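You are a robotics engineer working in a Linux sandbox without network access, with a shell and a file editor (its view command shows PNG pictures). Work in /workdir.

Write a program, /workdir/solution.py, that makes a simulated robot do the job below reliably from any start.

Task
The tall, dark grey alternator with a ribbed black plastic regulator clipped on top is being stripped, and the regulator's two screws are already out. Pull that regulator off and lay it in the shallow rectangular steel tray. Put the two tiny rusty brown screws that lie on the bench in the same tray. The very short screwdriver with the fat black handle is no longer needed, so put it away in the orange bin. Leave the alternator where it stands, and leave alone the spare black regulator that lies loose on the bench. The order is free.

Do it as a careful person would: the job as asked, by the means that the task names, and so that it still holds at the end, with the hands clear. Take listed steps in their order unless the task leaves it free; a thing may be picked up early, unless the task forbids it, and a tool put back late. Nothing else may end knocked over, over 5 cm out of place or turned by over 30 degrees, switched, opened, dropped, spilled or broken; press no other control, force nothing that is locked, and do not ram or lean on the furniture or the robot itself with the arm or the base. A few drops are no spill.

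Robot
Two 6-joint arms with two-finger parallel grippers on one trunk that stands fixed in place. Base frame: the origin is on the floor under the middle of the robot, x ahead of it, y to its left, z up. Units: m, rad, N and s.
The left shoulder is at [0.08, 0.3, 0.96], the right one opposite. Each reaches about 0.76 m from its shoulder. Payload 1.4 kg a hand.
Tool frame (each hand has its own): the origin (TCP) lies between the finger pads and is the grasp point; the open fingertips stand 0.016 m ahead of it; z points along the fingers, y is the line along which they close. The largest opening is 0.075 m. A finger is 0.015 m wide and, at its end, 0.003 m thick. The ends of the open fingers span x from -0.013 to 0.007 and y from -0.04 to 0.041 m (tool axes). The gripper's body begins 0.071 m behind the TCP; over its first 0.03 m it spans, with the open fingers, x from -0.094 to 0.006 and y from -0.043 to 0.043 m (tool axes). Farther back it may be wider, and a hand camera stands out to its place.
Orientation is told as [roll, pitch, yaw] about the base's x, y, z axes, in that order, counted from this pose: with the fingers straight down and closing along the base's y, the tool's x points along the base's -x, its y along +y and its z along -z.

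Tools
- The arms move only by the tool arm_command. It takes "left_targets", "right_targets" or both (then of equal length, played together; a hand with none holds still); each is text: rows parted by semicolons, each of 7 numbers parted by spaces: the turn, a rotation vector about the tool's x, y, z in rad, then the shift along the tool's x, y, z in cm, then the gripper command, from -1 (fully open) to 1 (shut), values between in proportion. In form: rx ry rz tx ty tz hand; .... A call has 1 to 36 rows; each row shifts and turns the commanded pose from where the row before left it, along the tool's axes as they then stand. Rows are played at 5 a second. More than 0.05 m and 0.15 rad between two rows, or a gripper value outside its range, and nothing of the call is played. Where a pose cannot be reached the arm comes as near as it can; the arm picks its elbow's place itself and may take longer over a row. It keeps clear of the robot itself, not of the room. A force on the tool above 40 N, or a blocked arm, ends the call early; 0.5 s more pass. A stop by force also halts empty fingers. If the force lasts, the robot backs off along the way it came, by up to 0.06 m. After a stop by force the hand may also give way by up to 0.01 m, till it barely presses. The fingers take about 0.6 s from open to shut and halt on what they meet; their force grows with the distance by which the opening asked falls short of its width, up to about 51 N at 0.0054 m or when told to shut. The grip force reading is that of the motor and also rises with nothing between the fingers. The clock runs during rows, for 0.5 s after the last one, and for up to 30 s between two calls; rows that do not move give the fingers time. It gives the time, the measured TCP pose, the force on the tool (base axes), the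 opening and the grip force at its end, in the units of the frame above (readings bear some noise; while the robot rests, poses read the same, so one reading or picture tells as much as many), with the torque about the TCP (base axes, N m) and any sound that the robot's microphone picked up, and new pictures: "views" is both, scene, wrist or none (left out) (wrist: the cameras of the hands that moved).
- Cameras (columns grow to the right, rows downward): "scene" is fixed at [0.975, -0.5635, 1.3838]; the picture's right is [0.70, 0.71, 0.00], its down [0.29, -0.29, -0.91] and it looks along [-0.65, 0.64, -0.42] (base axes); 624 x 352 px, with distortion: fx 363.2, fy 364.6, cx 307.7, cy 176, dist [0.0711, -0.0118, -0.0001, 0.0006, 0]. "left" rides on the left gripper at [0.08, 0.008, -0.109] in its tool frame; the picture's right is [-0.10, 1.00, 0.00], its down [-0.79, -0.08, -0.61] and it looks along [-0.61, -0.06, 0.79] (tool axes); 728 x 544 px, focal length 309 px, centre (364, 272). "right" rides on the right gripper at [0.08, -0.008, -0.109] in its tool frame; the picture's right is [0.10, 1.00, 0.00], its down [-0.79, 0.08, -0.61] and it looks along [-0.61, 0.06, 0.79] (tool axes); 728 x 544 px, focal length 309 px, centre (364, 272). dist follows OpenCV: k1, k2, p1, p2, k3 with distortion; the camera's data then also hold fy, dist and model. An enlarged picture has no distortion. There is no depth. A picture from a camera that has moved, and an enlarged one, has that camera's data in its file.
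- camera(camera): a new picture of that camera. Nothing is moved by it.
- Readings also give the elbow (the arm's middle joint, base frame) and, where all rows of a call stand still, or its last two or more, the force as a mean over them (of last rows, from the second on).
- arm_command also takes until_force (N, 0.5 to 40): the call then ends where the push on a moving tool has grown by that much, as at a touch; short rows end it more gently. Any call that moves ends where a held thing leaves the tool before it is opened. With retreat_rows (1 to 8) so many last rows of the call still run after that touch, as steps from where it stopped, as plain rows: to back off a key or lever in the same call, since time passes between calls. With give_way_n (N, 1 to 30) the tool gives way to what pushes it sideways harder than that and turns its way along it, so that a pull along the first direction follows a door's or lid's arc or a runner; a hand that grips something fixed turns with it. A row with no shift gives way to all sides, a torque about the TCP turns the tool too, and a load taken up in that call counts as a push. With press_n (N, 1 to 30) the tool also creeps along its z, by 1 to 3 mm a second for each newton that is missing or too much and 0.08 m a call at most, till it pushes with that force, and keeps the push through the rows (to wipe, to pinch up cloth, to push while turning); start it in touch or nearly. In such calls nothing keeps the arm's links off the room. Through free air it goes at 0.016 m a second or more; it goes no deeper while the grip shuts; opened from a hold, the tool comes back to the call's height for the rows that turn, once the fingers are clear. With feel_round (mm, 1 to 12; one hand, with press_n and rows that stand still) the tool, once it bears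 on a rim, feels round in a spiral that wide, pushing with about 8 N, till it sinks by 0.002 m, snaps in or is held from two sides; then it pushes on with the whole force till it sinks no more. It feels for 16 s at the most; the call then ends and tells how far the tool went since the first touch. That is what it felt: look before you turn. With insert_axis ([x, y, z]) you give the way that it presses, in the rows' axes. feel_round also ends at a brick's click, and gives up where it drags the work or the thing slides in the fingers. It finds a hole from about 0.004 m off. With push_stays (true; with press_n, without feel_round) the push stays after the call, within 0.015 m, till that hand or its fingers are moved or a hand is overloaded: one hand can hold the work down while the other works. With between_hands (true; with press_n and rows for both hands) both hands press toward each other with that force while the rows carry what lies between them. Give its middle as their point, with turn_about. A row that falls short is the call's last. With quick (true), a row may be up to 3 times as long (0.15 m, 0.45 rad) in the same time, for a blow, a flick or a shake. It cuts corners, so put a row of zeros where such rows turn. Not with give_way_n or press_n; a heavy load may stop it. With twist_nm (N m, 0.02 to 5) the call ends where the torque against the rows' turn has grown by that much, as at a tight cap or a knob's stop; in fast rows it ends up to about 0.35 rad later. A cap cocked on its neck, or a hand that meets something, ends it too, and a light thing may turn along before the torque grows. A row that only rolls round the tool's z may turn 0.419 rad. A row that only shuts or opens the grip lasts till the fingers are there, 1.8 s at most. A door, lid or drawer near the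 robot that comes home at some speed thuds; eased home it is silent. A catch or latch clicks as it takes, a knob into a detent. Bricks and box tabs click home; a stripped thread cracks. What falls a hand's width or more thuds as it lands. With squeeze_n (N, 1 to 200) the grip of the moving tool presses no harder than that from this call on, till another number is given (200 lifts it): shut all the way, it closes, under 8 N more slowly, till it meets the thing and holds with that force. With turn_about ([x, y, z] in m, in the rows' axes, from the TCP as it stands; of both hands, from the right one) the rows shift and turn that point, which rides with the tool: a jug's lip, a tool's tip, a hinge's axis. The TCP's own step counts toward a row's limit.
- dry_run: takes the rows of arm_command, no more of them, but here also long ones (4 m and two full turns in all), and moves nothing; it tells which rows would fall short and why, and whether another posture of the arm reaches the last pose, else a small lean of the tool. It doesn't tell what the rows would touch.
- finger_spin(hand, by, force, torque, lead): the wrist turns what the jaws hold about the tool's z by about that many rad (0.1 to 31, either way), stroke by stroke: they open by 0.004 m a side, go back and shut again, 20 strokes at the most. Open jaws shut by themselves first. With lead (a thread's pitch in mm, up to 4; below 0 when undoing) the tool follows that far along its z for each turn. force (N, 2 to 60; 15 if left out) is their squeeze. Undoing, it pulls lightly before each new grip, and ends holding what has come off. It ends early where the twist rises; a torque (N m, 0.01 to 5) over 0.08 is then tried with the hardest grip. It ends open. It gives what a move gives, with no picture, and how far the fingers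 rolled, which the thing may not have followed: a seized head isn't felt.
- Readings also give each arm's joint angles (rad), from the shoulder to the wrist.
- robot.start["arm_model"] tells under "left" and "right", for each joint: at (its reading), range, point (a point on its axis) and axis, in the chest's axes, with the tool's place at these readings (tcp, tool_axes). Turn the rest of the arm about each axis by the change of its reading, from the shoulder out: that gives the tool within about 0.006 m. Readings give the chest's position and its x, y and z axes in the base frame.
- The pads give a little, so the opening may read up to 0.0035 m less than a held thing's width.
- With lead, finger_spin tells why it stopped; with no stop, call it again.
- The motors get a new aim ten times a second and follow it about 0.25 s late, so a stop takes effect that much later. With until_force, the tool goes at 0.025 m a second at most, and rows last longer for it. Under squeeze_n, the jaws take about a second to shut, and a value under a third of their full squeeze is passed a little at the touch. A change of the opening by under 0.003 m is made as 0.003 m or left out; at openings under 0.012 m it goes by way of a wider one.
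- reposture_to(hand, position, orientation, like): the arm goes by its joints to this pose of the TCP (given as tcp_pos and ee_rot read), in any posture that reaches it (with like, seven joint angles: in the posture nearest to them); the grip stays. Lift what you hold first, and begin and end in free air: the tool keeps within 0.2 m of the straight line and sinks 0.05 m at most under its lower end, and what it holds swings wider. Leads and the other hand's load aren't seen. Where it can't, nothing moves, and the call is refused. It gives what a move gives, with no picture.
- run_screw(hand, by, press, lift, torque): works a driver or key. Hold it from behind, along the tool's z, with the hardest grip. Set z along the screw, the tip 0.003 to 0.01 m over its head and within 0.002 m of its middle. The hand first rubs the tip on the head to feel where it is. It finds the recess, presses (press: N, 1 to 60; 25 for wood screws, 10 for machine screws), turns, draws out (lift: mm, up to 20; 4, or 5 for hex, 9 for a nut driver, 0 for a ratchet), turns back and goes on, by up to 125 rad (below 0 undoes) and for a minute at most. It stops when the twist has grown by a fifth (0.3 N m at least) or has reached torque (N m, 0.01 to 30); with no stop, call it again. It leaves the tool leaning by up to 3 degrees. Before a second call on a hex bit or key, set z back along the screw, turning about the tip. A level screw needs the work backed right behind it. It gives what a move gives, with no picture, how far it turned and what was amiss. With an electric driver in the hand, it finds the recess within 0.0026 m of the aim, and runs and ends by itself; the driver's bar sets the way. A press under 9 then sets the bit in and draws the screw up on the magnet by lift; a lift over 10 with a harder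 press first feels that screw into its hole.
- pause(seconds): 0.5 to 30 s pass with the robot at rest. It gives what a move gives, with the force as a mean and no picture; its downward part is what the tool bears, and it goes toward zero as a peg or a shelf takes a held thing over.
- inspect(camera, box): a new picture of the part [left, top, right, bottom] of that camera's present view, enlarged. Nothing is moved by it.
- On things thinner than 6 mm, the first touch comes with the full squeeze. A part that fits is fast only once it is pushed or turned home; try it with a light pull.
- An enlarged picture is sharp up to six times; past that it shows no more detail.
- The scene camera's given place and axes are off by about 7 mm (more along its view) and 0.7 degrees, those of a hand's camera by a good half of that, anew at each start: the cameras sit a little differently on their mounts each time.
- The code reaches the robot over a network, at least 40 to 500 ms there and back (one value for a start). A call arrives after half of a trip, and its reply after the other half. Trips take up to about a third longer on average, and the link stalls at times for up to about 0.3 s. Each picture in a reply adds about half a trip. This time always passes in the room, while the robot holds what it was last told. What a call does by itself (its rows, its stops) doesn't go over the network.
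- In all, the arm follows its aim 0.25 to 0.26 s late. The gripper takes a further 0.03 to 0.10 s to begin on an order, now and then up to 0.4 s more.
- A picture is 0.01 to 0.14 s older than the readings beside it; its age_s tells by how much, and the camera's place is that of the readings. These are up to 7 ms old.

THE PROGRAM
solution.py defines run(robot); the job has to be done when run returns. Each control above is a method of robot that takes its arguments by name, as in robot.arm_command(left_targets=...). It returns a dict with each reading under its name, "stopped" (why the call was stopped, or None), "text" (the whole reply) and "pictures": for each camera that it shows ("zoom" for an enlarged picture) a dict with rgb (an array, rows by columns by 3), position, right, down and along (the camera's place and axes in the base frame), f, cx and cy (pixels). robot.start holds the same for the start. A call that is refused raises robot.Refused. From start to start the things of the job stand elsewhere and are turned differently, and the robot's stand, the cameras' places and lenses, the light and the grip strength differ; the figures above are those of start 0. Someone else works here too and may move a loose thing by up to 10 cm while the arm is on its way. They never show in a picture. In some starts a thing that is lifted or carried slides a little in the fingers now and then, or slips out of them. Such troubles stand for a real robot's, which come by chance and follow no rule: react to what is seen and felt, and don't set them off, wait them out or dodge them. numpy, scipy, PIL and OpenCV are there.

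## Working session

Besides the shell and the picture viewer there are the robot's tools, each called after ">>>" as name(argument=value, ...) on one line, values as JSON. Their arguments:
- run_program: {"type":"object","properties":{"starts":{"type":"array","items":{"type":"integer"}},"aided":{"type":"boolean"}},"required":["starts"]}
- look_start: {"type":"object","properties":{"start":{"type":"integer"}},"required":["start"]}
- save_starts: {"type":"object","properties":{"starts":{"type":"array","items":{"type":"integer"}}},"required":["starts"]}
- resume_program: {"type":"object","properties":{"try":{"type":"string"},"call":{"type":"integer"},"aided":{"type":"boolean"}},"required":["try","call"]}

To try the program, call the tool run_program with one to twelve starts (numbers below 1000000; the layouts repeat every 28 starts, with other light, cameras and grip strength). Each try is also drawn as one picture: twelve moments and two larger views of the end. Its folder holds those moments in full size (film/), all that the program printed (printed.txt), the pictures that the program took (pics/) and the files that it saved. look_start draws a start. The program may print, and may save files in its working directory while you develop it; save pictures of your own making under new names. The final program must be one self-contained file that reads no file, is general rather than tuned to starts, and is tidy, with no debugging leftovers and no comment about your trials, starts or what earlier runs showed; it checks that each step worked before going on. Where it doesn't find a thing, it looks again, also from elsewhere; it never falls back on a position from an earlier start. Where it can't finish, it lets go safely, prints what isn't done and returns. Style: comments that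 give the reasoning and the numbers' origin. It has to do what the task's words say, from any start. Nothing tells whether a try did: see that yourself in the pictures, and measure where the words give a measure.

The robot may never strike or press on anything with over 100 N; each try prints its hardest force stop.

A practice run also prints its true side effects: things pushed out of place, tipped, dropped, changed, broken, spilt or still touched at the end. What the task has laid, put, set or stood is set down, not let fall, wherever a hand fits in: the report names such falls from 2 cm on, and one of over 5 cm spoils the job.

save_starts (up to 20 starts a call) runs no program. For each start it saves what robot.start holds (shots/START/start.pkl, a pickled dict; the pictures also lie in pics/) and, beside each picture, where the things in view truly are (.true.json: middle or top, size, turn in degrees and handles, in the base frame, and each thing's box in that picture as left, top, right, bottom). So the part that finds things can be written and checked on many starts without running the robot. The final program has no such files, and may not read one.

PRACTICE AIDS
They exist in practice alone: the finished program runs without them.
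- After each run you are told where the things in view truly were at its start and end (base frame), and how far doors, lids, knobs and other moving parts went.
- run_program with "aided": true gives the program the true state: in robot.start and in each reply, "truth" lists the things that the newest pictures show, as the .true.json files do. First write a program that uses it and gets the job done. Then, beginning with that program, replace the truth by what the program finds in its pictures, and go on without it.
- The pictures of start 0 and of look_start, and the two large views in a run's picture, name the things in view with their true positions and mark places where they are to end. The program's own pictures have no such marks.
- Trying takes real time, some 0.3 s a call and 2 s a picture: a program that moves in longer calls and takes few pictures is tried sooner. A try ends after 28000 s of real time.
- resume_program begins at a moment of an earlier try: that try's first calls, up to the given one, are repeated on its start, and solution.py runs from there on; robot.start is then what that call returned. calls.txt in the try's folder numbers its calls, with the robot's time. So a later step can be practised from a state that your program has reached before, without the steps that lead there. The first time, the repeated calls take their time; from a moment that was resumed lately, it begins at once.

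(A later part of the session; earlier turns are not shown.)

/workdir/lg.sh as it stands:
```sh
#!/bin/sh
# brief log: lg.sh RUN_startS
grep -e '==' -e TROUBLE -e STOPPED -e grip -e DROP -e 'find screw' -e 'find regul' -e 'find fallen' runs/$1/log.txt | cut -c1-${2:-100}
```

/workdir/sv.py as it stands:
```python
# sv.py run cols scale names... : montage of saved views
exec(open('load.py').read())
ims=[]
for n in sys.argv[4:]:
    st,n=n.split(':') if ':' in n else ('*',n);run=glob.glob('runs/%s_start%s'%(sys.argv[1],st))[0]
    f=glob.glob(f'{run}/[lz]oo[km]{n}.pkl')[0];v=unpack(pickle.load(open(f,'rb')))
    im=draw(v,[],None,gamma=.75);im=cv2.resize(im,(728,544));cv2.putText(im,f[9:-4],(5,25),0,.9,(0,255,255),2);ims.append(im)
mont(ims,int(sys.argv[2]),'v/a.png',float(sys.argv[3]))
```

>>> run_program(starts=[17,18,19,20,21,22])

```text
start 17: the program ran to its end; ended at 353 s after 205 calls; force stops 0; side effects: none; picture: runs/027_start17/film.png
truly, at the start (base frame, m): worn regulator middle [0.598, 0.036, 1.022], turned -78.0 degrees; steel parts tray top [0.61, -0.125, 0.883], turned 0.0 degrees; regulator screw middle [0.503, -0.087, 0.886], turned -69.0 degrees; steel parts tray middle [0.61, -0.125, 0.891], turned 0.0 degrees; regulator screw middle [0.52, -0.05, 0.886], turned -90.0 degrees; stubby screwdriver middle [0.645, 0.237, 0.896], turned -90.0 degrees; orange parts bin middle [0.592, -0.25, 0.915], turned 0.0 degrees; red test lead middle [0.501, 0.185, 0.831]; black test lead middle [0.501, 0.154, 0.806]; red tool tin middle [0.571, 0.413, 0.892], turned -19.0 degrees; cross bit middle [0.563, 0.424, 0.89], turned -105.0 degrees; red test probe middle [0.534, 0.151, 0.885], turned -22.0 degrees; cross-peen hammer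 middle [0.56, -0.535, 0.894], turned -102.0 degrees; red tin lid middle [0.591, 0.469, 0.892], turned to 180.0 degrees (shut 0.0, open 180.0); multimeter dial middle [0.653, 0.312, 0.915], turned to 0.0 degrees (shut -100.0, open 100.0); digital multimeter middle [0.662, 0.313, 0.901], turned -86.0 degrees
truly, at the end (base frame, m): worn regulator middle [0.626, -0.126, 0.898], turned -91.0 degrees; steel parts tray top [0.61, -0.126, 0.883], turned 0.0 degrees; regulator screw middle [0.568, -0.151, 0.888], turned -37.0 degrees; steel parts tray middle [0.61, -0.126, 0.891], turned 0.0 degrees; regulator screw middle [0.562, -0.107, 0.89], turned -117.0 degrees; stubby screwdriver middle [0.589, -0.248, 0.899], turned -89.0 degrees; orange parts bin middle [0.592, -0.25, 0.915], turned 0.0 degrees; red test probe middle [0.534, 0.151, 0.885], turned -22.0 degrees; red test lead middle [0.501, 0.185, 0.831]; cross bit middle [0.563, 0.424, 0.89], turned -105.0 degrees; red tool tin middle [0.571, 0.413, 0.892], turned -19.0 degrees; cross-peen hammer middle [0.56, -0.535, 0.894], turned -102.0 degrees; black test lead middle [0.501, 0.154, 0.806]; multimeter dial middle [0.653, 0.312, 0.915], turned to 0.0 degrees (shut -100.0, open 100.0); red tin lid middle [0.591, 0.469, 0.892], turned to 180.0 degrees (shut 0.0, open 180.0); black test probe middle [0.569, 0.089, 0.885], turned -26.0 degrees
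truly, parts that move: red tin lid turns from 0 (shut) to 180 (open) degrees: 180 at the start, 180 to 180 on the way, 180 at the end; multimeter dial turns from -100 (shut) to 100 (open) degrees: 0 at the start, 0 to 0 on the way, 0 at the end; small bench drawer slides from 0 (shut) to 320 (open) mm: 0 at the start, 0 to 0 on the way, 0 at the end; wrench socket turns from 0 (shut) to 360 (open) degrees: 0 at the start, 0 to 0 on the way, 0 at the end; wrench direction switch slides from -3 (shut) to 3 (open) mm: -3 at the start, -3 to -3 on the way, -3 at the end; yellow hold button slides from 0 (shut) to 2 (open) mm: -0 at the start, -0 to -0 on the way, -0 at the end; battery release button slides from 0 (shut) to 2 (open) mm: -0 at the start, -0 to -0 on the way, -0 at the end; wrench trigger slides from 0 (shut) to 7 (open) mm: -0 at the start, -0 to -0 on the way, -0 at the end

start 18: the program ran to its end; ended at 357 s after 195 calls; force stops 0; side effects: none; picture: runs/027_start18/film.png
truly, at the start (base frame, m): worn regulator middle [0.548, 0.086, 1.022], turned -78.0 degrees; steel parts tray top [0.56, -0.075, 0.883], turned 0.0 degrees; regulator screw middle [0.456, -0.099, 0.886], turned -111.0 degrees; steel parts tray middle [0.56, -0.075, 0.891], turned 0.0 degrees; regulator screw middle [0.456, -0.067, 0.886], turned 163.0 degrees; stubby screwdriver middle [0.595, 0.287, 0.896], turned -90.0 degrees; orange parts bin middle [0.54, -0.2, 0.915], turned 0.0 degrees; red test lead middle [0.451, 0.235, 0.831]; red test probe middle [0.484, 0.201, 0.885], turned -22.0 degrees; black test lead middle [0.451, 0.204, 0.806]; cross bit middle [0.513, 0.46, 0.89], turned -103.0 degrees; black test probe middle [0.519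, 0.139, 0.885], turned -26.0 degrees; red tool tin middle [0.521, 0.463, 0.892], turned -19.0 degrees; cross bit middle [0.513, 0.474, 0.89], turned -105.0 degrees; multimeter dial middle [0.603, 0.362, 0.915], turned to 0.0 degrees (shut -100.0, open 100.0); flat bit middle [0.551, 0.457, 0.89], turned -117.0 degrees
truly, at the end (base frame, m): worn regulator middle [0.573, -0.078, 0.898], turned -91.0 degrees; steel parts tray top [0.56, -0.075, 0.883], turned 0.0 degrees; regulator screw middle [0.513, -0.057, 0.89], turned -115.0 degrees; steel parts tray middle [0.56, -0.075, 0.891], turned 0.0 degrees; regulator screw middle [0.511, -0.092, 0.89], turned 162.0 degrees; stubby screwdriver middle [0.542, -0.199, 0.899], turned -91.0 degrees; orange parts bin middle [0.54, -0.2, 0.915], turned 0.0 degrees; red test probe middle [0.484, 0.201, 0.885], turned -22.0 degrees; cross-peen hammer middle [0.51, -0.485, 0.894], turned -102.0 degrees; red test lead middle [0.451, 0.235, 0.831]; black test probe middle [0.519, 0.139, 0.885], turned -26.0 degrees; red tool tin middle [0.521, 0.463, 0.892], turned -19.0 degrees; black test lead middle [0.451, 0.204, 0.806]; cross bit middle [0.513, 0.474, 0.89], turned -105.0 degrees; multimeter dial middle [0.603, 0.362, 0.915], turned to 0.0 degrees (shut -100.0, open 100.0); digital multimeter middle [0.612, 0.363, 0.901], turned -86.0 degrees
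truly, parts that move: multimeter dial turns from -100 (shut) to 100 (open) degrees: 0 at the start, 0 to 0 on the way, 0 at the end; wrench socket turns from 0 (shut) to 360 (open) degrees: 0 at the start, 0 to 0 on the way, 0 at the end; wrench trigger slides from 0 (shut) to 7 (open) mm: -0 at the start, -0 to -0 on the way, -0 at the end; wrench direction switch slides from -3 (shut) to 3 (open) mm: -3 at the start, -3 to -3 on the way, -3 at the end; small bench drawer slides from 0 (shut) to 320 (open) mm: 0 at the start, 0 to 0 on the way, 0 at the end; yellow hold button slides from 0 (shut) to 2 (open) mm: -0 at the start, -0 to -0 on the way, -0 at the end; battery release button slides from 0 (shut) to 2 (open) mm: -0 at the start, -0 to -0 on the way, -0 at the end

start 19: the program ran to its end; ended at 417 s after 250 calls; force stops 0; side effects: none; picture: runs/027_start19/film.png
truly, at the start (base frame, m): worn regulator middle [0.548, 0.086, 1.022], turned -78.0 degrees; steel parts tray top [0.56, -0.075, 0.883], turned 0.0 degrees; steel parts tray middle [0.56, -0.075, 0.891], turned 0.0 degrees; regulator screw middle [0.452, -0.024, 0.886], turned 14.0 degrees; stubby screwdriver middle [0.595, 0.287, 0.896], turned -90.0 degrees; orange parts bin middle [0.54, -0.2, 0.915], turned 0.0 degrees; red test lead middle [0.451, 0.235, 0.831]; red test probe middle [0.484, 0.201, 0.885], turned -22.0 degrees; black test lead middle [0.451, 0.204, 0.806]; cross bit middle [0.513, 0.46, 0.89], turned -103.0 degrees; black test probe middle [0.519, 0.139, 0.885], turned -26.0 degrees; red tool tin middle [0.521, 0.463, 0.892], turned -19.0 degrees; cross bit middle [0.513, 0.474, 0.89], turned -105.0 degrees; flat bit middle [0.552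, 0.446, 0.89], turned -113.0 degrees; multimeter dial middle [0.603, 0.362, 0.915], turned to 0.0 degrees (shut -100.0, open 100.0); flat bit middle [0.551, 0.457, 0.89], turned -117.0 degrees
truly, at the end (base frame, m): worn regulator middle [0.571, -0.076, 0.898], turned -92.0 degrees; steel parts tray top [0.56, -0.075, 0.883], turned 0.0 degrees; regulator screw middle [0.506, -0.052, 0.89], turned -128.0 degrees; steel parts tray middle [0.56, -0.075, 0.891], turned 0.0 degrees; regulator screw middle [0.519, -0.09, 0.89], turned -130.0 degrees; stubby screwdriver middle [0.535, -0.198, 0.899], turned -88.0 degrees; orange parts bin middle [0.54, -0.2, 0.915], turned 0.0 degrees; red test probe middle [0.484, 0.201, 0.885], turned -22.0 degrees; red test lead middle [0.452, 0.235, 0.831]; cross-peen hammer middle [0.51, -0.485, 0.894], turned -102.0 degrees; black test probe middle [0.518, 0.14, 0.886], turned -29.0 degrees; black test lead middle [0.452, 0.206, 0.804]; red tool tin middle [0.521, 0.463, 0.892], turned -19.0 degrees; multimeter dial middle [0.603, 0.362, 0.915], turned to 0.0 degrees (shut -100.0, open 100.0); digital multimeter middle [0.612, 0.363, 0.901], turned -86.0 degrees; dirty alternator middle [0.577, 0.096, 0.956], turned -84.0 degrees
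truly, parts that move: multimeter dial turns from -100 (shut) to 100 (open) degrees: 0 at the start, 0 to 0 on the way, 0 at the end; wrench socket turns from 0 (shut) to 360 (open) degrees: 0 at the start, 0 to 0 on the way, 0 at the end; wrench trigger slides from 0 (shut) to 7 (open) mm: -0 at the start, -0 to -0 on the way, -0 at the end; wrench direction switch slides from -3 (shut) to 3 (open) mm: -3 at the start, -3 to -3 on the way, -3 at the end; small bench drawer slides from 0 (shut) to 320 (open) mm: 0 at the start, 0 to 0 on the way, 0 at the end; battery release button slides from 0 (shut) to 2 (open) mm: -0 at the start, -0 to -0 on the way, -0 at the end; yellow hold button slides from 0 (shut) to 2 (open) mm: -0 at the start, -0 to -0 on the way, -0 at the end

start 20: the program ran to its end; ended at 464 s after 267 calls; force stops 0; side effects: none; picture: runs/027_start20/film.png
truly, at the start (base frame, m): worn regulator middle [0.548, 0.036, 1.022], turned -78.0 degrees; steel parts tray top [0.56, -0.125, 0.883], turned 0.0 degrees; regulator screw middle [0.457, -0.084, 0.886], turned 92.0 degrees; steel parts tray middle [0.56, -0.125, 0.891], turned 0.0 degrees; regulator screw middle [0.459, -0.119, 0.886], turned -88.0 degrees; stubby screwdriver middle [0.595, 0.237, 0.896], turned -90.0 degrees; orange parts bin middle [0.54, -0.25, 0.915], turned 0.0 degrees; red test lead middle [0.451, 0.185, 0.831]; red tool tin middle [0.521, 0.413, 0.892], turned -19.0 degrees; cross bit middle [0.513, 0.424, 0.89], turned -105.0 degrees; black test lead middle [0.451, 0.154, 0.806]; red test probe middle [0.484, 0.151, 0.885], turned -22.0 degrees; multimeter dial middle [0.603, 0.312, 0.915], turned to 0.0 degrees (shut -100.0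, open 100.0); digital multimeter middle [0.612, 0.313, 0.901], turned -86.0 degrees; red tin lid middle [0.541, 0.469, 0.892], turned to 180.0 degrees (shut 0.0, open 180.0); black test probe middle [0.519, 0.089, 0.885], turned -26.0 degrees
truly, at the end (base frame, m): worn regulator middle [0.581, -0.128, 0.898], turned -91.0 degrees; steel parts tray top [0.564, -0.124, 0.883], turned 1.0 degrees; regulator screw middle [0.512, -0.141, 0.888], turned 38.0 degrees; steel parts tray middle [0.564, -0.124, 0.891], turned 1.0 degrees; regulator screw middle [0.514, -0.105, 0.89], turned -112.0 degrees; stubby screwdriver middle [0.534, -0.246, 0.899], turned -88.0 degrees; orange parts bin middle [0.54, -0.25, 0.915], turned 0.0 degrees; cross bit middle [0.513, 0.424, 0.89], turned -105.0 degrees; red tool tin middle [0.521, 0.413, 0.892], turned -19.0 degrees; red test probe middle [0.484, 0.151, 0.885], turned -22.0 degrees; red test lead middle [0.451, 0.185, 0.831]; cross-peen hammer middle [0.51, -0.535, 0.894], turned -102.0 degrees; multimeter dial middle [0.603, 0.312, 0.915], turned to 0.0 degrees (shut -100.0, open 100.0); red tin lid middle [0.541, 0.469, 0.892], turned to 180.0 degrees (shut 0.0, open 180.0); black test lead middle [0.451, 0.154, 0.806]; digital multimeter middle [0.612, 0.313, 0.901], turned -86.0 degrees
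truly, parts that move: multimeter dial turns from -100 (shut) to 100 (open) degrees: 0 at the start, 0 to 0 on the way, 0 at the end; red tin lid turns from 0 (shut) to 180 (open) degrees: 180 at the start, 180 to 180 on the way, 180 at the end; wrench socket turns from 0 (shut) to 360 (open) degrees: 0 at the start, 0 to 0 on the way, 0 at the end; wrench trigger slides from 0 (shut) to 7 (open) mm: -0 at the start, -0 to -0 on the way, -0 at the end; small bench drawer slides from 0 (shut) to 320 (open) mm: 0 at the start, 0 to 0 on the way, 0 at the end; wrench direction switch slides from -3 (shut) to 3 (open) mm: -3 at the start, -3 to -3 on the way, -3 at the end; battery release button slides from 0 (shut) to 2 (open) mm: -0 at the start, -0 to -0 on the way, -0 at the end; yellow hold button slides from 0 (shut) to 2 (open) mm: -0 at the start, -0 to -0 on the way, -0 at the end

start 21: the program ran to its end; ended at 771 s after 415 calls; force stops 0; side effects: none; picture: runs/027_start21/film.png
truly, at the start (base frame, m): worn regulator middle [0.498, 0.036, 1.022], turned -78.0 degrees; steel parts tray top [0.51, -0.125, 0.883], turned 0.0 degrees; regulator screw middle [0.404, -0.078, 0.886], turned -27.0 degrees; steel parts tray middle [0.51, -0.125, 0.891], turned 0.0 degrees; regulator screw middle [0.416, -0.13, 0.886], turned 169.0 degrees; stubby screwdriver middle [0.545, 0.237, 0.896], turned -90.0 degrees; orange parts bin middle [0.49, -0.25, 0.915], turned 0.0 degrees; red test lead middle [0.401, 0.185, 0.831]; black test lead middle [0.401, 0.154, 0.806]; red test probe middle [0.434, 0.151, 0.885], turned -22.0 degrees; red tool tin middle [0.471, 0.413, 0.892], turned -19.0 degrees; cross bit middle [0.463, 0.424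, 0.89], turned -105.0 degrees; cross-peen hammer middle [0.46, -0.535, 0.894], turned -102.0 degrees; multimeter dial middle [0.553, 0.312, 0.915], turned to 0.0 degrees (shut -100.0, open 100.0); red tin lid middle [0.491, 0.469, 0.892], turned to 180.0 degrees (shut 0.0, open 180.0); digital multimeter middle [0.562, 0.313, 0.901], turned -86.0 degrees
truly, at the end (base frame, m): worn regulator middle [0.524, -0.124, 0.898], turned -90.0 degrees; steel parts tray top [0.51, -0.125, 0.883], turned 0.0 degrees; regulator screw middle [0.461, -0.143, 0.89], turned -65.0 degrees; steel parts tray middle [0.51, -0.125, 0.891], turned 0.0 degrees; regulator screw middle [0.46, -0.109, 0.89], turned 164.0 degrees; stubby screwdriver middle [0.454, -0.187, 0.946], turned -90.0 degrees; orange parts bin middle [0.49, -0.251, 0.915], turned 1.0 degrees; cross bit middle [0.463, 0.41, 0.89], turned -103.0 degrees; red tool tin middle [0.471, 0.413, 0.892], turned -19.0 degrees; cross bit middle [0.463, 0.424, 0.89], turned -105.0 degrees; cross-peen hammer middle [0.46, -0.535, 0.894], turned -102.0 degrees; red test probe middle [0.434, 0.151, 0.885], turned -22.0 degrees; multimeter dial middle [0.553, 0.312, 0.915], turned to 0.0 degrees (shut -100.0, open 100.0); flat bit middle [0.502, 0.396, 0.89], turned -113.0 degrees; flat bit middle [0.501, 0.407, 0.89], turned -117.0 degrees; red test lead middle [0.401, 0.185, 0.831]
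truly, parts that move: multimeter dial turns from -100 (shut) to 100 (open) degrees: 0 at the start, 0 to 0 on the way, 0 at the end; red tin lid turns from 0 (shut) to 180 (open) degrees: 180 at the start, 180 to 180 on the way, 180 at the end; wrench socket turns from 0 (shut) to 360 (open) degrees: 0 at the start, 0 to 0 on the way, 0 at the end; wrench trigger slides from 0 (shut) to 7 (open) mm: -0 at the start, -0 to -0 on the way, -0 at the end; yellow hold button slides from 0 (shut) to 2 (open) mm: -0 at the start, -0 to -0 on the way, -0 at the end; battery release button slides from 0 (shut) to 2 (open) mm: -0 at the start, -0 to -0 on the way, -0 at the end; wrench direction switch slides from -3 (shut) to 3 (open) mm: -3 at the start, -3 to -3 on the way, -3 at the end; small bench drawer slides from 0 (shut) to 320 (open) mm: 0 at the start, 0 to 0 on the way, 0 at the end
Not done: the screwdriver into the orange bin: the screwdriver was not found.

start 22: the program ran to its end; ended at 393 s after 210 calls; force stops 0; side effects: none; picture: runs/027_start22/film.png
truly, at the start (base frame, m): worn regulator middle [0.548, 0.086, 1.022], turned -78.0 degrees; steel parts tray top [0.56, -0.075, 0.883], turned 0.0 degrees; regulator screw middle [0.456, -0.116, 0.886], turned 86.0 degrees; steel parts tray middle [0.56, -0.075, 0.891], turned 0.0 degrees; regulator screw middle [0.457, -0.071, 0.886], turned 11.0 degrees; stubby screwdriver middle [0.595, 0.287, 0.896], turned -90.0 degrees; orange parts bin middle [0.54, -0.2, 0.915], turned 0.0 degrees; red test lead middle [0.451, 0.235, 0.831]; red test probe middle [0.484, 0.201, 0.885], turned -22.0 degrees; black test lead middle [0.451, 0.204, 0.806]; cross bit middle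 [0.513, 0.46, 0.89], turned -103.0 degrees; black test probe middle [0.519, 0.139, 0.885], turned -26.0 degrees; red tool tin middle [0.521, 0.463, 0.892], turned -19.0 degrees; cross bit middle [0.513, 0.474, 0.89], turned -105.0 degrees; flat bit middle [0.552, 0.446, 0.89], turned -113.0 degrees; multimeter dial middle [0.603, 0.362, 0.915], turned to 0.0 degrees (shut -100.0, open 100.0)
truly, at the end (base frame, m): worn regulator middle [0.57, -0.075, 0.898], turned -91.0 degrees; steel parts tray top [0.56, -0.075, 0.883], turned 0.0 degrees; regulator screw middle [0.508, -0.055, 0.888], turned 132.0 degrees; steel parts tray middle [0.56, -0.075, 0.891], turned 0.0 degrees; regulator screw middle [0.517, -0.091, 0.89], turned -18.0 degrees; stubby screwdriver middle [0.542, -0.199, 0.899], turned -91.0 degrees; orange parts bin middle [0.54, -0.2, 0.915], turned 0.0 degrees; red test probe middle [0.484, 0.201, 0.885], turned -22.0 degrees; cross-peen hammer middle [0.51, -0.485, 0.894], turned -102.0 degrees; red test lead middle [0.451, 0.235, 0.831]; red tool tin middle [0.521, 0.463, 0.892], turned -19.0 degrees; cross bit middle [0.513, 0.474, 0.89], turned -105.0 degrees; black test probe middle [0.519, 0.139, 0.885], turned -26.0 degrees; black test lead middle [0.451, 0.204, 0.806]; multimeter dial middle [0.603, 0.362, 0.915], turned to 0.0 degrees (shut -100.0, open 100.0); digital multimeter middle [0.612, 0.363, 0.901], turned -86.0 degrees
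truly, parts that move: multimeter dial turns from -100 (shut) to 100 (open) degrees: 0 at the start, 0 to 0 on the way, 0 at the end; wrench socket turns from 0 (shut) to 360 (open) degrees: 0 at the start, 0 to 0 on the way, 0 at the end; wrench direction switch slides from -3 (shut) to 3 (open) mm: -3 at the start, -3 to -3 on the way, -3 at the end; wrench trigger slides from 0 (shut) to 7 (open) mm: -0 at the start, -0 to -0 on the way, -0 at the end; small bench drawer slides from 0 (shut) to 320 (open) mm: 0 at the start, 0 to 0 on the way, 0 at the end; yellow hold button slides from 0 (shut) to 2 (open) mm: -0 at the start, -0 to -0 on the way, -0 at the end; battery release button slides from 0 (shut) to 2 (open) mm: -0 at the start, -0 to -0 on the way, -0 at the end
```

```bash
cd /workdir; ./lg.sh 027_start21 170; echo; for s in 19 20; do echo $s; ./lg.sh 027_start$s 110 | grep -v find; done
```

```text
  find regulator on the alternator 14 0.29 [ 484   34 1022] [13  0  0] | 0.06 [ 550  446 1020] [29  0  0] | 0.06 [ 649 -285 1022] [-29   0   0]
  find screwdriver 14 0.72 [530 239 896] [-1  0  0] | 0.07 [ 558 -337  896] [1 0 0] | 0.07 [ 587 -287  896] [-15   0   0]
  find screw 14 0.88 [405 -77 888] [0 0 0] | 0.84 [406 -77 884] [0 0 0] | 0.70 [ 416 -129  884] [0 0 0]
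  find screw 14 0.70 [ 416 -129  884] [0 0 0] | 0.65 [ 414 -130  888] [0 0 0] | 0.36 [ 466 -390  884] [0 0 0]
== screw
  find screw 3 1.31 [405 -77 884] [0 0 0] | 1.29 [403 -78 888] [0 0 0] | 0.24 [557 -75 888] [0 0 0]
  find screw 1 1.24 [410 -77 888] [0 0 0] | 0.85 [417 -72 884] [0 0 0] | 0.69 [403 -81 884] [0 0 0]
  grip 8.6 [-2.6 -1.1  1. ]
== screw
  find screw 3 1.28 [ 462 -142  888] [0 0 0] | 1.21 [ 464 -141  884] [0 0 0] | 0.35 [580 -73 888] [0 0 0]
== screw
  find screw 3 1.23 [ 416 -130  884] [0 0 0] | 1.20 [ 415 -130  888] [0 0 0] | 0.23 [559  16 888] [0 0 0]
  find screw 1 0.87 [ 421 -131  888] [0 0 0] | 0.67 [ 412 -131  884] [0 0 0] | 0.62 [ 405 -132  888] [0 0 0]
  grip 8.6 [-4.4 -1.3  3.7]
== screw
  find screw 3 1.27 [ 462 -107  888] [0 0 0] | 1.19 [ 464 -106  884] [0 0 0] | 0.25 [509   0 888] [0 0 0]
== screwdriver
  find screwdriver 3 1.11 [531 239 896] [0 0 0] | 1.11 [531 239 896] [0 0 0] | 0.07 [577 305 896] [-39   0   0]
  find screwdriver 1 1.09 [528 239 896] [-1  0  0] | 1.09 [528 240 896] [0 0 0] | 0.43 [528 286 896] [-9  0  0]
  grip 26.0 [-2.7  1.   1. ]
== screwdriver
  find screwdriver 3 1.05 [417 -44 896] [-4  0  0] | 1.04 [418 -45 896] [-5  0  0] | 0.16 [ 503 -180  896] [1 0 0]
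  find screwdriver 1 0.90 [415 -43 896] [-3  0  0] | 0.90 [415 -44 896] [-4  0  0] | 0.90 [415 -44 896] [-4  0  0]
  grip 25.8 [0.6 1.1 3.5]
STOPPED stopped in row 12 (right hand): the held thing left the tool; the commanded pose is now the measured one 281.4
TROUBLE the screwdriver slipped out of the fingers
== screwdriver
  find screwdriver 3 0.29 [ 476 -176  896] [6 0 0] | 0.25 [ 423 -226  896] [24  0  0] | 0.24 [ 455 -190  896] [-9  0  0]
  find screwdriver 14 0.22 [ 482 -183  896] [-8  0  0] | 0.15 [ 448 -177  896] [-31   0   0] | 0.12 [ 597 -291  896] [-17   0   0]
  find screwdriver 3 0.32 [515  -9 896] [0 0 0] | 0.26 [ 633 -203  896] [-72   0   0] | 0.23 [594 -30 896] [-58   0   0]
  find screwdriver 3 0.23 [ 623 -379  896] [-74   0   0] | 0.19 [ 454 -196  896] [53  0  0] | 0.19 [ 551 -365  896] [89  0  0]
  find screwdriver 3 0.31 [ 626 -181  896] [-71   0   0] | 0.30 [ 592 -321  896] [-40   0   0] | 0.29 [ 626 -148  896] [63  0  0]
  find screwdriver 3 0.28 [523 288 896] [-11   0   0] | 0.26 [493  72 896] [59  0  0] | 0.12 [604  62 896] [63  0  0]
TROUBLE the screwdriver was not found
== screwdriver
  find screwdriver 3 0.34 [ 477 -174  896] [10  0  0] | 0.23 [ 582 -286  896] [-16   0   0] | 0.20 [ 458 -218  896] [0 0 0]
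  find screwdriver 14 0.34 [680 -83 896] [-58   0   0] | 0.23 [ 482 -183  896] [-8  0  0] | 0.21 [ 452 -187  896] [0 0 0]
  find screwdriver 3 0.13 [ 705 -190  896] [-73   0   0] | 0.07 [662 -49 896] [20  0  0] | 0.06 [ 623 -187  896] [0 0 0]
  find screwdriver 3 0.36 [ 629 -156  896] [80  0  0] | 0.30 [ 474 -180  896] [2 0 0] | 0.19 [ 464 -218  896] [0 0 0]
  find screwdriver 3 0.36 [ 455 -221  896] [1 0 0] | 0.33 [ 625 -182  896] [86  0  0] | 0.32 [510 -11 896] [7 0 0]
  find screwdriver 3 0.20 [ 463 -218  896] [0 0 0] | 0.20 [ 550 -365  896] [-89   0   0] | 0.17 [ 462 -197  896] [1 0 0]
  find screwdriver 3 0.34 [ 583 -317  896] [-44   0   0] | 0.32 [ 625 -181  896] [-72   0   0] | 0.27 [ 626 -149  896] [66  0  0]
  find screwdriver 3 0.26 [523 289 896] [-8  0  0] | 0.13 [619 131 896] [-83   0   0] | 0.11 [ 454 -178  896] [-2  0  0]
TROUBLE the screwdriver was not found
== regulator
  find regulator on the alternator 3 0.47 [ 483   34 1022] [13  0  0] | 0.47 [ 483   34 1022] [13  0  0] | 0.08 [ 389  -28 1023] [89  0  0]
  find regulator on the alternator 1 0.61 [ 484   33 1022] [12  0  0] | 0.52 [ 486   34 1021] [12  0  0] | 0.12 [ 509    8 1023] [12  0  0]
  grip 40.7 [-4.2 -3.9 -0.9]
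== regulator
  find regulator 3 0.67 [ 509 -123  896] [0 0 0] | 0.67 [ 509 -123  895] [0 0 0] | 0.13 [ 524 -113  899] [20  0  0]
== screw
  find screw 3 1.23 [ 462 -142  888] [0 0 0] | 1.12 [ 464 -141  884] [0 0 0] | 0.14 [563 -72 884] [0 0 0]
== screw
  find screw 3 1.28 [ 462 -107  888] [0 0 0] | 1.21 [ 463 -106  884] [0 0 0] | 0.20 [552 -75 888] [0 0 0]
== screwdriver
  find screwdriver 3 0.37 [ 475 -179  896] [2 0 0] | 0.24 [ 557 -120  896] [36  0  0] | 0.21 [ 583 -288  896] [-16   0   0]
  find screwdriver 14 0.19 [ 451 -184  896] [14  0  0] | 0.16 [ 472 -183  896] [14  0  0] | 0.13 [ 454 -196  896] [-17   0   0]
  find screwdriver 3 0.31 [ 629 -160  896] [84  0  0] | 0.24 [ 474 -187  896] [-23   0   0] | 0.22 [ 474 -188  896] [-23   0   0]
  find screwdriver 3 0.18 [ 450 -194  896] [65  0  0] | 0.18 [ 550 -364  896] [-86   0   0] | 0.17 [ 488 -130  896] [27  0  0]
  find screwdriver 3 0.31 [ 583 -319  896] [-44   0   0] | 0.28 [ 626 -148  896] [62  0  0] | 0.17 [ 547 -123  896] [-4  0  0]
  find screwdriver 3 0.30 [523  91 896] [9 0 0] | 0.25 [493  73 896] [59  0  0] | 0.14 [523 287 896] [-1  0  0]
TROUBLE the screwdriver was not found
== screwdriver
  find screwdriver 3 0.30 [ 476 -176  896] [6 0 0] | 0.28 [ 457 -191  896] [-12   0   0] | 0.20 [ 557 -120  896] [31  0  0]
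  find screwdriver 14 0.36 [ 483 -183  896] [-12   0   0] | 0.25 [683 -88 896] [-54   0   0] | 0.15 [ 450 -178  896] [-29   0   0]
  find screwdriver 3 0.38 [ 630 -154  896] [76  0  0] | 0.24 [ 472 -191  896] [-33   0   0] | 0.23 [ 586 -288  896] [-15   0   0]
  find screwdriver 3 0.12 [ 541 -124  896] [6 0 0] | 0.09 [741  28 896] [-7  0  0] | 0.07 [594 -32 896] [-64   0   0]
  find screwdriver 3 0.33 [ 628 -164  896] [86  0  0] | 0.20 [480   0 896] [-60   0   0] | 0.15 [ 545 -124  896] [4 0 0]
  find screwdriver 3 0.21 [ 488 -129  896] [27  0  0] | 0.20 [ 551 -365  896] [89  0  0] | 0.18 [ 624 -379  896] [-71   0   0]
  find screwdriver 3 0.36 [ 625 -181  896] [-71   0   0] | 0.35 [ 626 -181  896] [-71   0   0] | 0.32 [ 582 -317  896] [-44   0   0]
  find screwdriver 3 0.30 [524  92 896] [10  0  0] | 0.26 [525 286 896] [-5  0  0] | 0.12 [630 132 896] [-72   0   0]
TROUBLE the screwdriver was not found
== regulator
  find regulator 3 0.67 [ 508 -123  896] [0 0 0] | 0.67 [ 508 -123  896] [0 0 0] | 0.13 [ 526 -110  896] [16  0  0]

19
== screw
  grip 0.0 [-11.5  -5.4   2.3]
TROUBLE the fingers shut to 0.0 mm at the screw
== screw
  grip 8.9 [-1.2 -1.9  0.2]
== screw
== screw
  grip 8.9 [-0.3  0.8  2.6]
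== screw
== screwdriver
  grip 25.9 [-7.  -0.6  0.3]
== screwdriver
  grip 26.3 [ 0.5 -0.3  1.2]
== screwdriver
== regulator
  grip 40.7 [2.3 3.4 1.6]
== regulator
== screw
== screw
== screwdriver
== regulator
20
== screw
  grip 11.9 [-2.5 -1.1  2.8]
STOPPED stopped in row 5 (right hand): the held thing left the tool; the commanded pose is now the measured on
TROUBLE the screw slipped out of the fingers
== screw
  grip 12.2 [ 1.1 -0.6  3.7]
== screw
== screw
  grip 8.3 [-3.1 -0.3  1.7]
== screw
== screwdriver
  grip 25.9 [ 3.8 -0.9  1.6]
== screwdriver
  grip 25.9 [-3.1 -1.4  0.4]
== screwdriver
== regulator
  grip 41.0 [3.2 4.9 1.6]
== regulator
== screw
== screw
== screwdriver
== regulator
```

View /workdir/runs/027_start21/film.png

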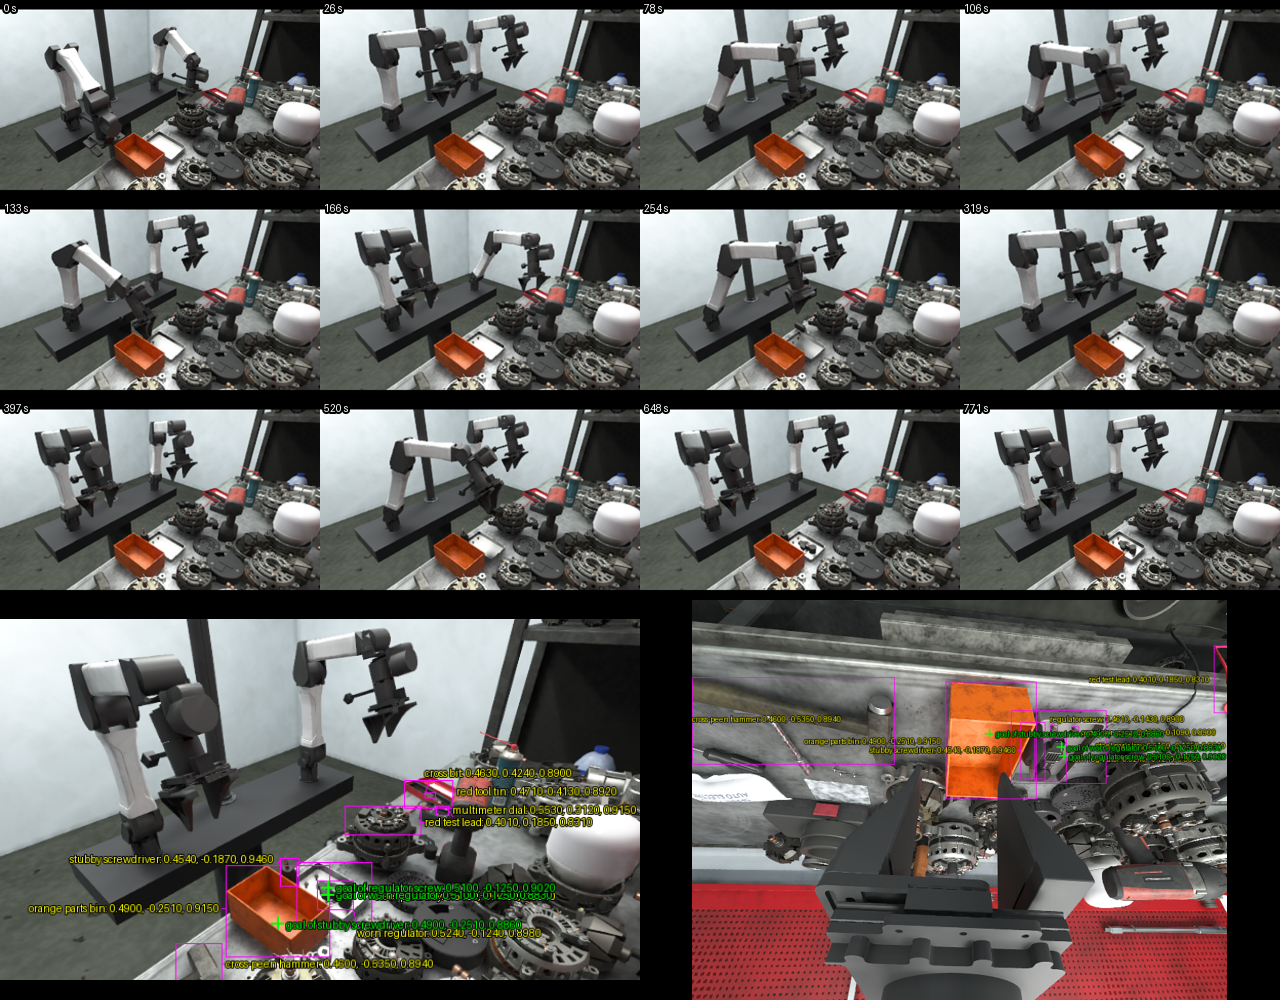

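```bash
cd /workdir && grep -n -B22 -A16 'STOPPED' runs/027_start21/log.txt | cut -c1-170
```

```text
175-   look26 right
176-  find steel tray 3 0.66 [ 508 -124  901] [0 0 0] | 0.65 [ 508 -124  901] [1 0 0] | 0.27 [ 493 -125  901] [0 0 0]
177-  find screwdriver 3 1.05 [417 -44 896] [-4  0  0] | 1.04 [418 -45 896] [-5  0  0] | 0.16 [ 503 -180  896] [1 0 0]
178-  stance right (array([416.8, -44.4, 886.3,  -3.8,  30. ,   0. ]), 'room 12.5')
179-  stance right (array([416.8, -44.4, 886.3,  -3.8,  30. ,   0. ]), 'room 12.5')
180-   step right [396.9 -43.1 920.9  -3.8  30.    0. ] [-1.  -2.1 -3.3] 42.0 [6.8 5.6 1.2]
181-   look27 right
182-  find steel tray 1 0.52 [ 511 -124  901] [1 0 0] | 0.20 [ 414 -106  901] [88  0  0] | 0.18 [436  18 901] [0 0 0]
183-  find orange bin 1 0.21 [ 495 -247  948] [4 0 0] | 0.21 [ 495 -247  948] [4 0 0] | 0.21 [ 495 -247  948] [4 0 0]
184-  find screwdriver 1 0.90 [415 -43 896] [-3  0  0] | 0.90 [415 -44 896] [-4  0  0] | 0.90 [415 -44 896] [-4  0  0]
185-   sideways -1.0
186-   creep [  4.1  -1.7 -13.4] [-0.  -0.6 -6.1] [-0.2 -0.4  1.3]
187-   creep [ 0.1  0.4 -9.8] [-0.3 -0.  -5.5] [-1.9 -0.7  1.3]
188-   creep [-0.5 -0.2 -7.6] [-0.8 -0.3 -6.8] [-2.1 -0.7  1.7]
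189-   creep [ 0.7  0.9 -4.7] [ 0.   0.3 -6.3] [1.1 1.5 2.5]
190-   creep [-0.3  0.1 -1.7] [-0.5  0.5 -5.8] [-1.  -1.4  0.6]
191-   creep [-0.3  0.1 -0.6] [-0.8  0.6 -6.8] [-0.2  0.6  1.9]
192-  grip 25.8 [0.6 1.1 3.5]
193-   lift [ -3.9  -3.9 -11.2] 25.8 [-0.1  0.4 -3.6]
194-  stance right (array([ 475.1, -250.4,  899.9,    0.5,   10.8,    0. ]), 'room 10.5')
195-  route 101 3
196-   step right [413.  -47.3 929.8  -3.8  29.4  -1.1] [ -2.7  -2.9 -10.3] 25.8 [-1.  -0.9 -3.6]
197:STOPPED stopped in row 12 (right hand): the held thing left the tool; the commanded pose is now the measured one 281.4
198-   step right [ 461.6 -206.2  992.5   -0.4   14.9   -0.2] [-2.6  9.7 -1.1] 0.0 [-0.4 -0.1  0.7]
199-TROUBLE the screwdriver slipped out of the fingers
200-== screwdriver
201-  stance right (array([ 440.8, -216.4, 1002.1,   44.5,   15. ,    0. ]), 'room 53.6')
202-   step right [ 440.8 -216.4 1002.1   44.5   15.     0. ] [-1.   1.2 -5.6] 0.0 [7.3 0.7 2.6]
203-   look28 right
204-  stance right (array([ 442.7, -201.2, 1004.2,   14.5,   10. ,    0. ]), 'room 65.4')
205-   step right [ 442.7 -201.2 1004.2   14.5   10.     0. ] [-0.5 -1.5  1.7] 74.8 [-8.5 -2.7 -5.5]
206-   look29 right
207-  stance right (array([ 433.7, -188.8, 1002.1,  -15.5,   15. ,    0. ]), 'room 53.6')
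208-   step right [ 433.7 -188.8 1002.1  -15.5   15.     0. ] [ 0.7 -1.7 -3.9] 74.8 [ 0.2 -0.4 -0.4]
209-   look30 right
210-  find steel tray 3 0.55 [ 508 -126  901] [0 0 0] | 0.55 [ 508 -126  901] [0 0 0] | 0.24 [ 534 -126  901] [0 0 0]
211-  find orange bin 3 0.61 [ 490 -251  948] [1 0 0] | 0.61 [ 490 -251  948] [1 0 0] | 0.26 [ 472 -251  948] [0 0 0]
212-  find screwdriver 3 0.29 [ 476 -176  896] [6 0 0] | 0.25 [ 423 -226  896] [24  0  0] | 0.24 [ 455 -190  896] [-9  0  0]
213-   step right [ 352.3 -298.5 1073.7    1.7   20.9    2.5] [ 3.3 -0.7 -1.1] 74.8 [3.8 1.3 4.7]
```

```bash
cd /workdir && python sv.py 027 2 0.9 21:28 21:29 21:30 21:32
```

```text
(no output)
```

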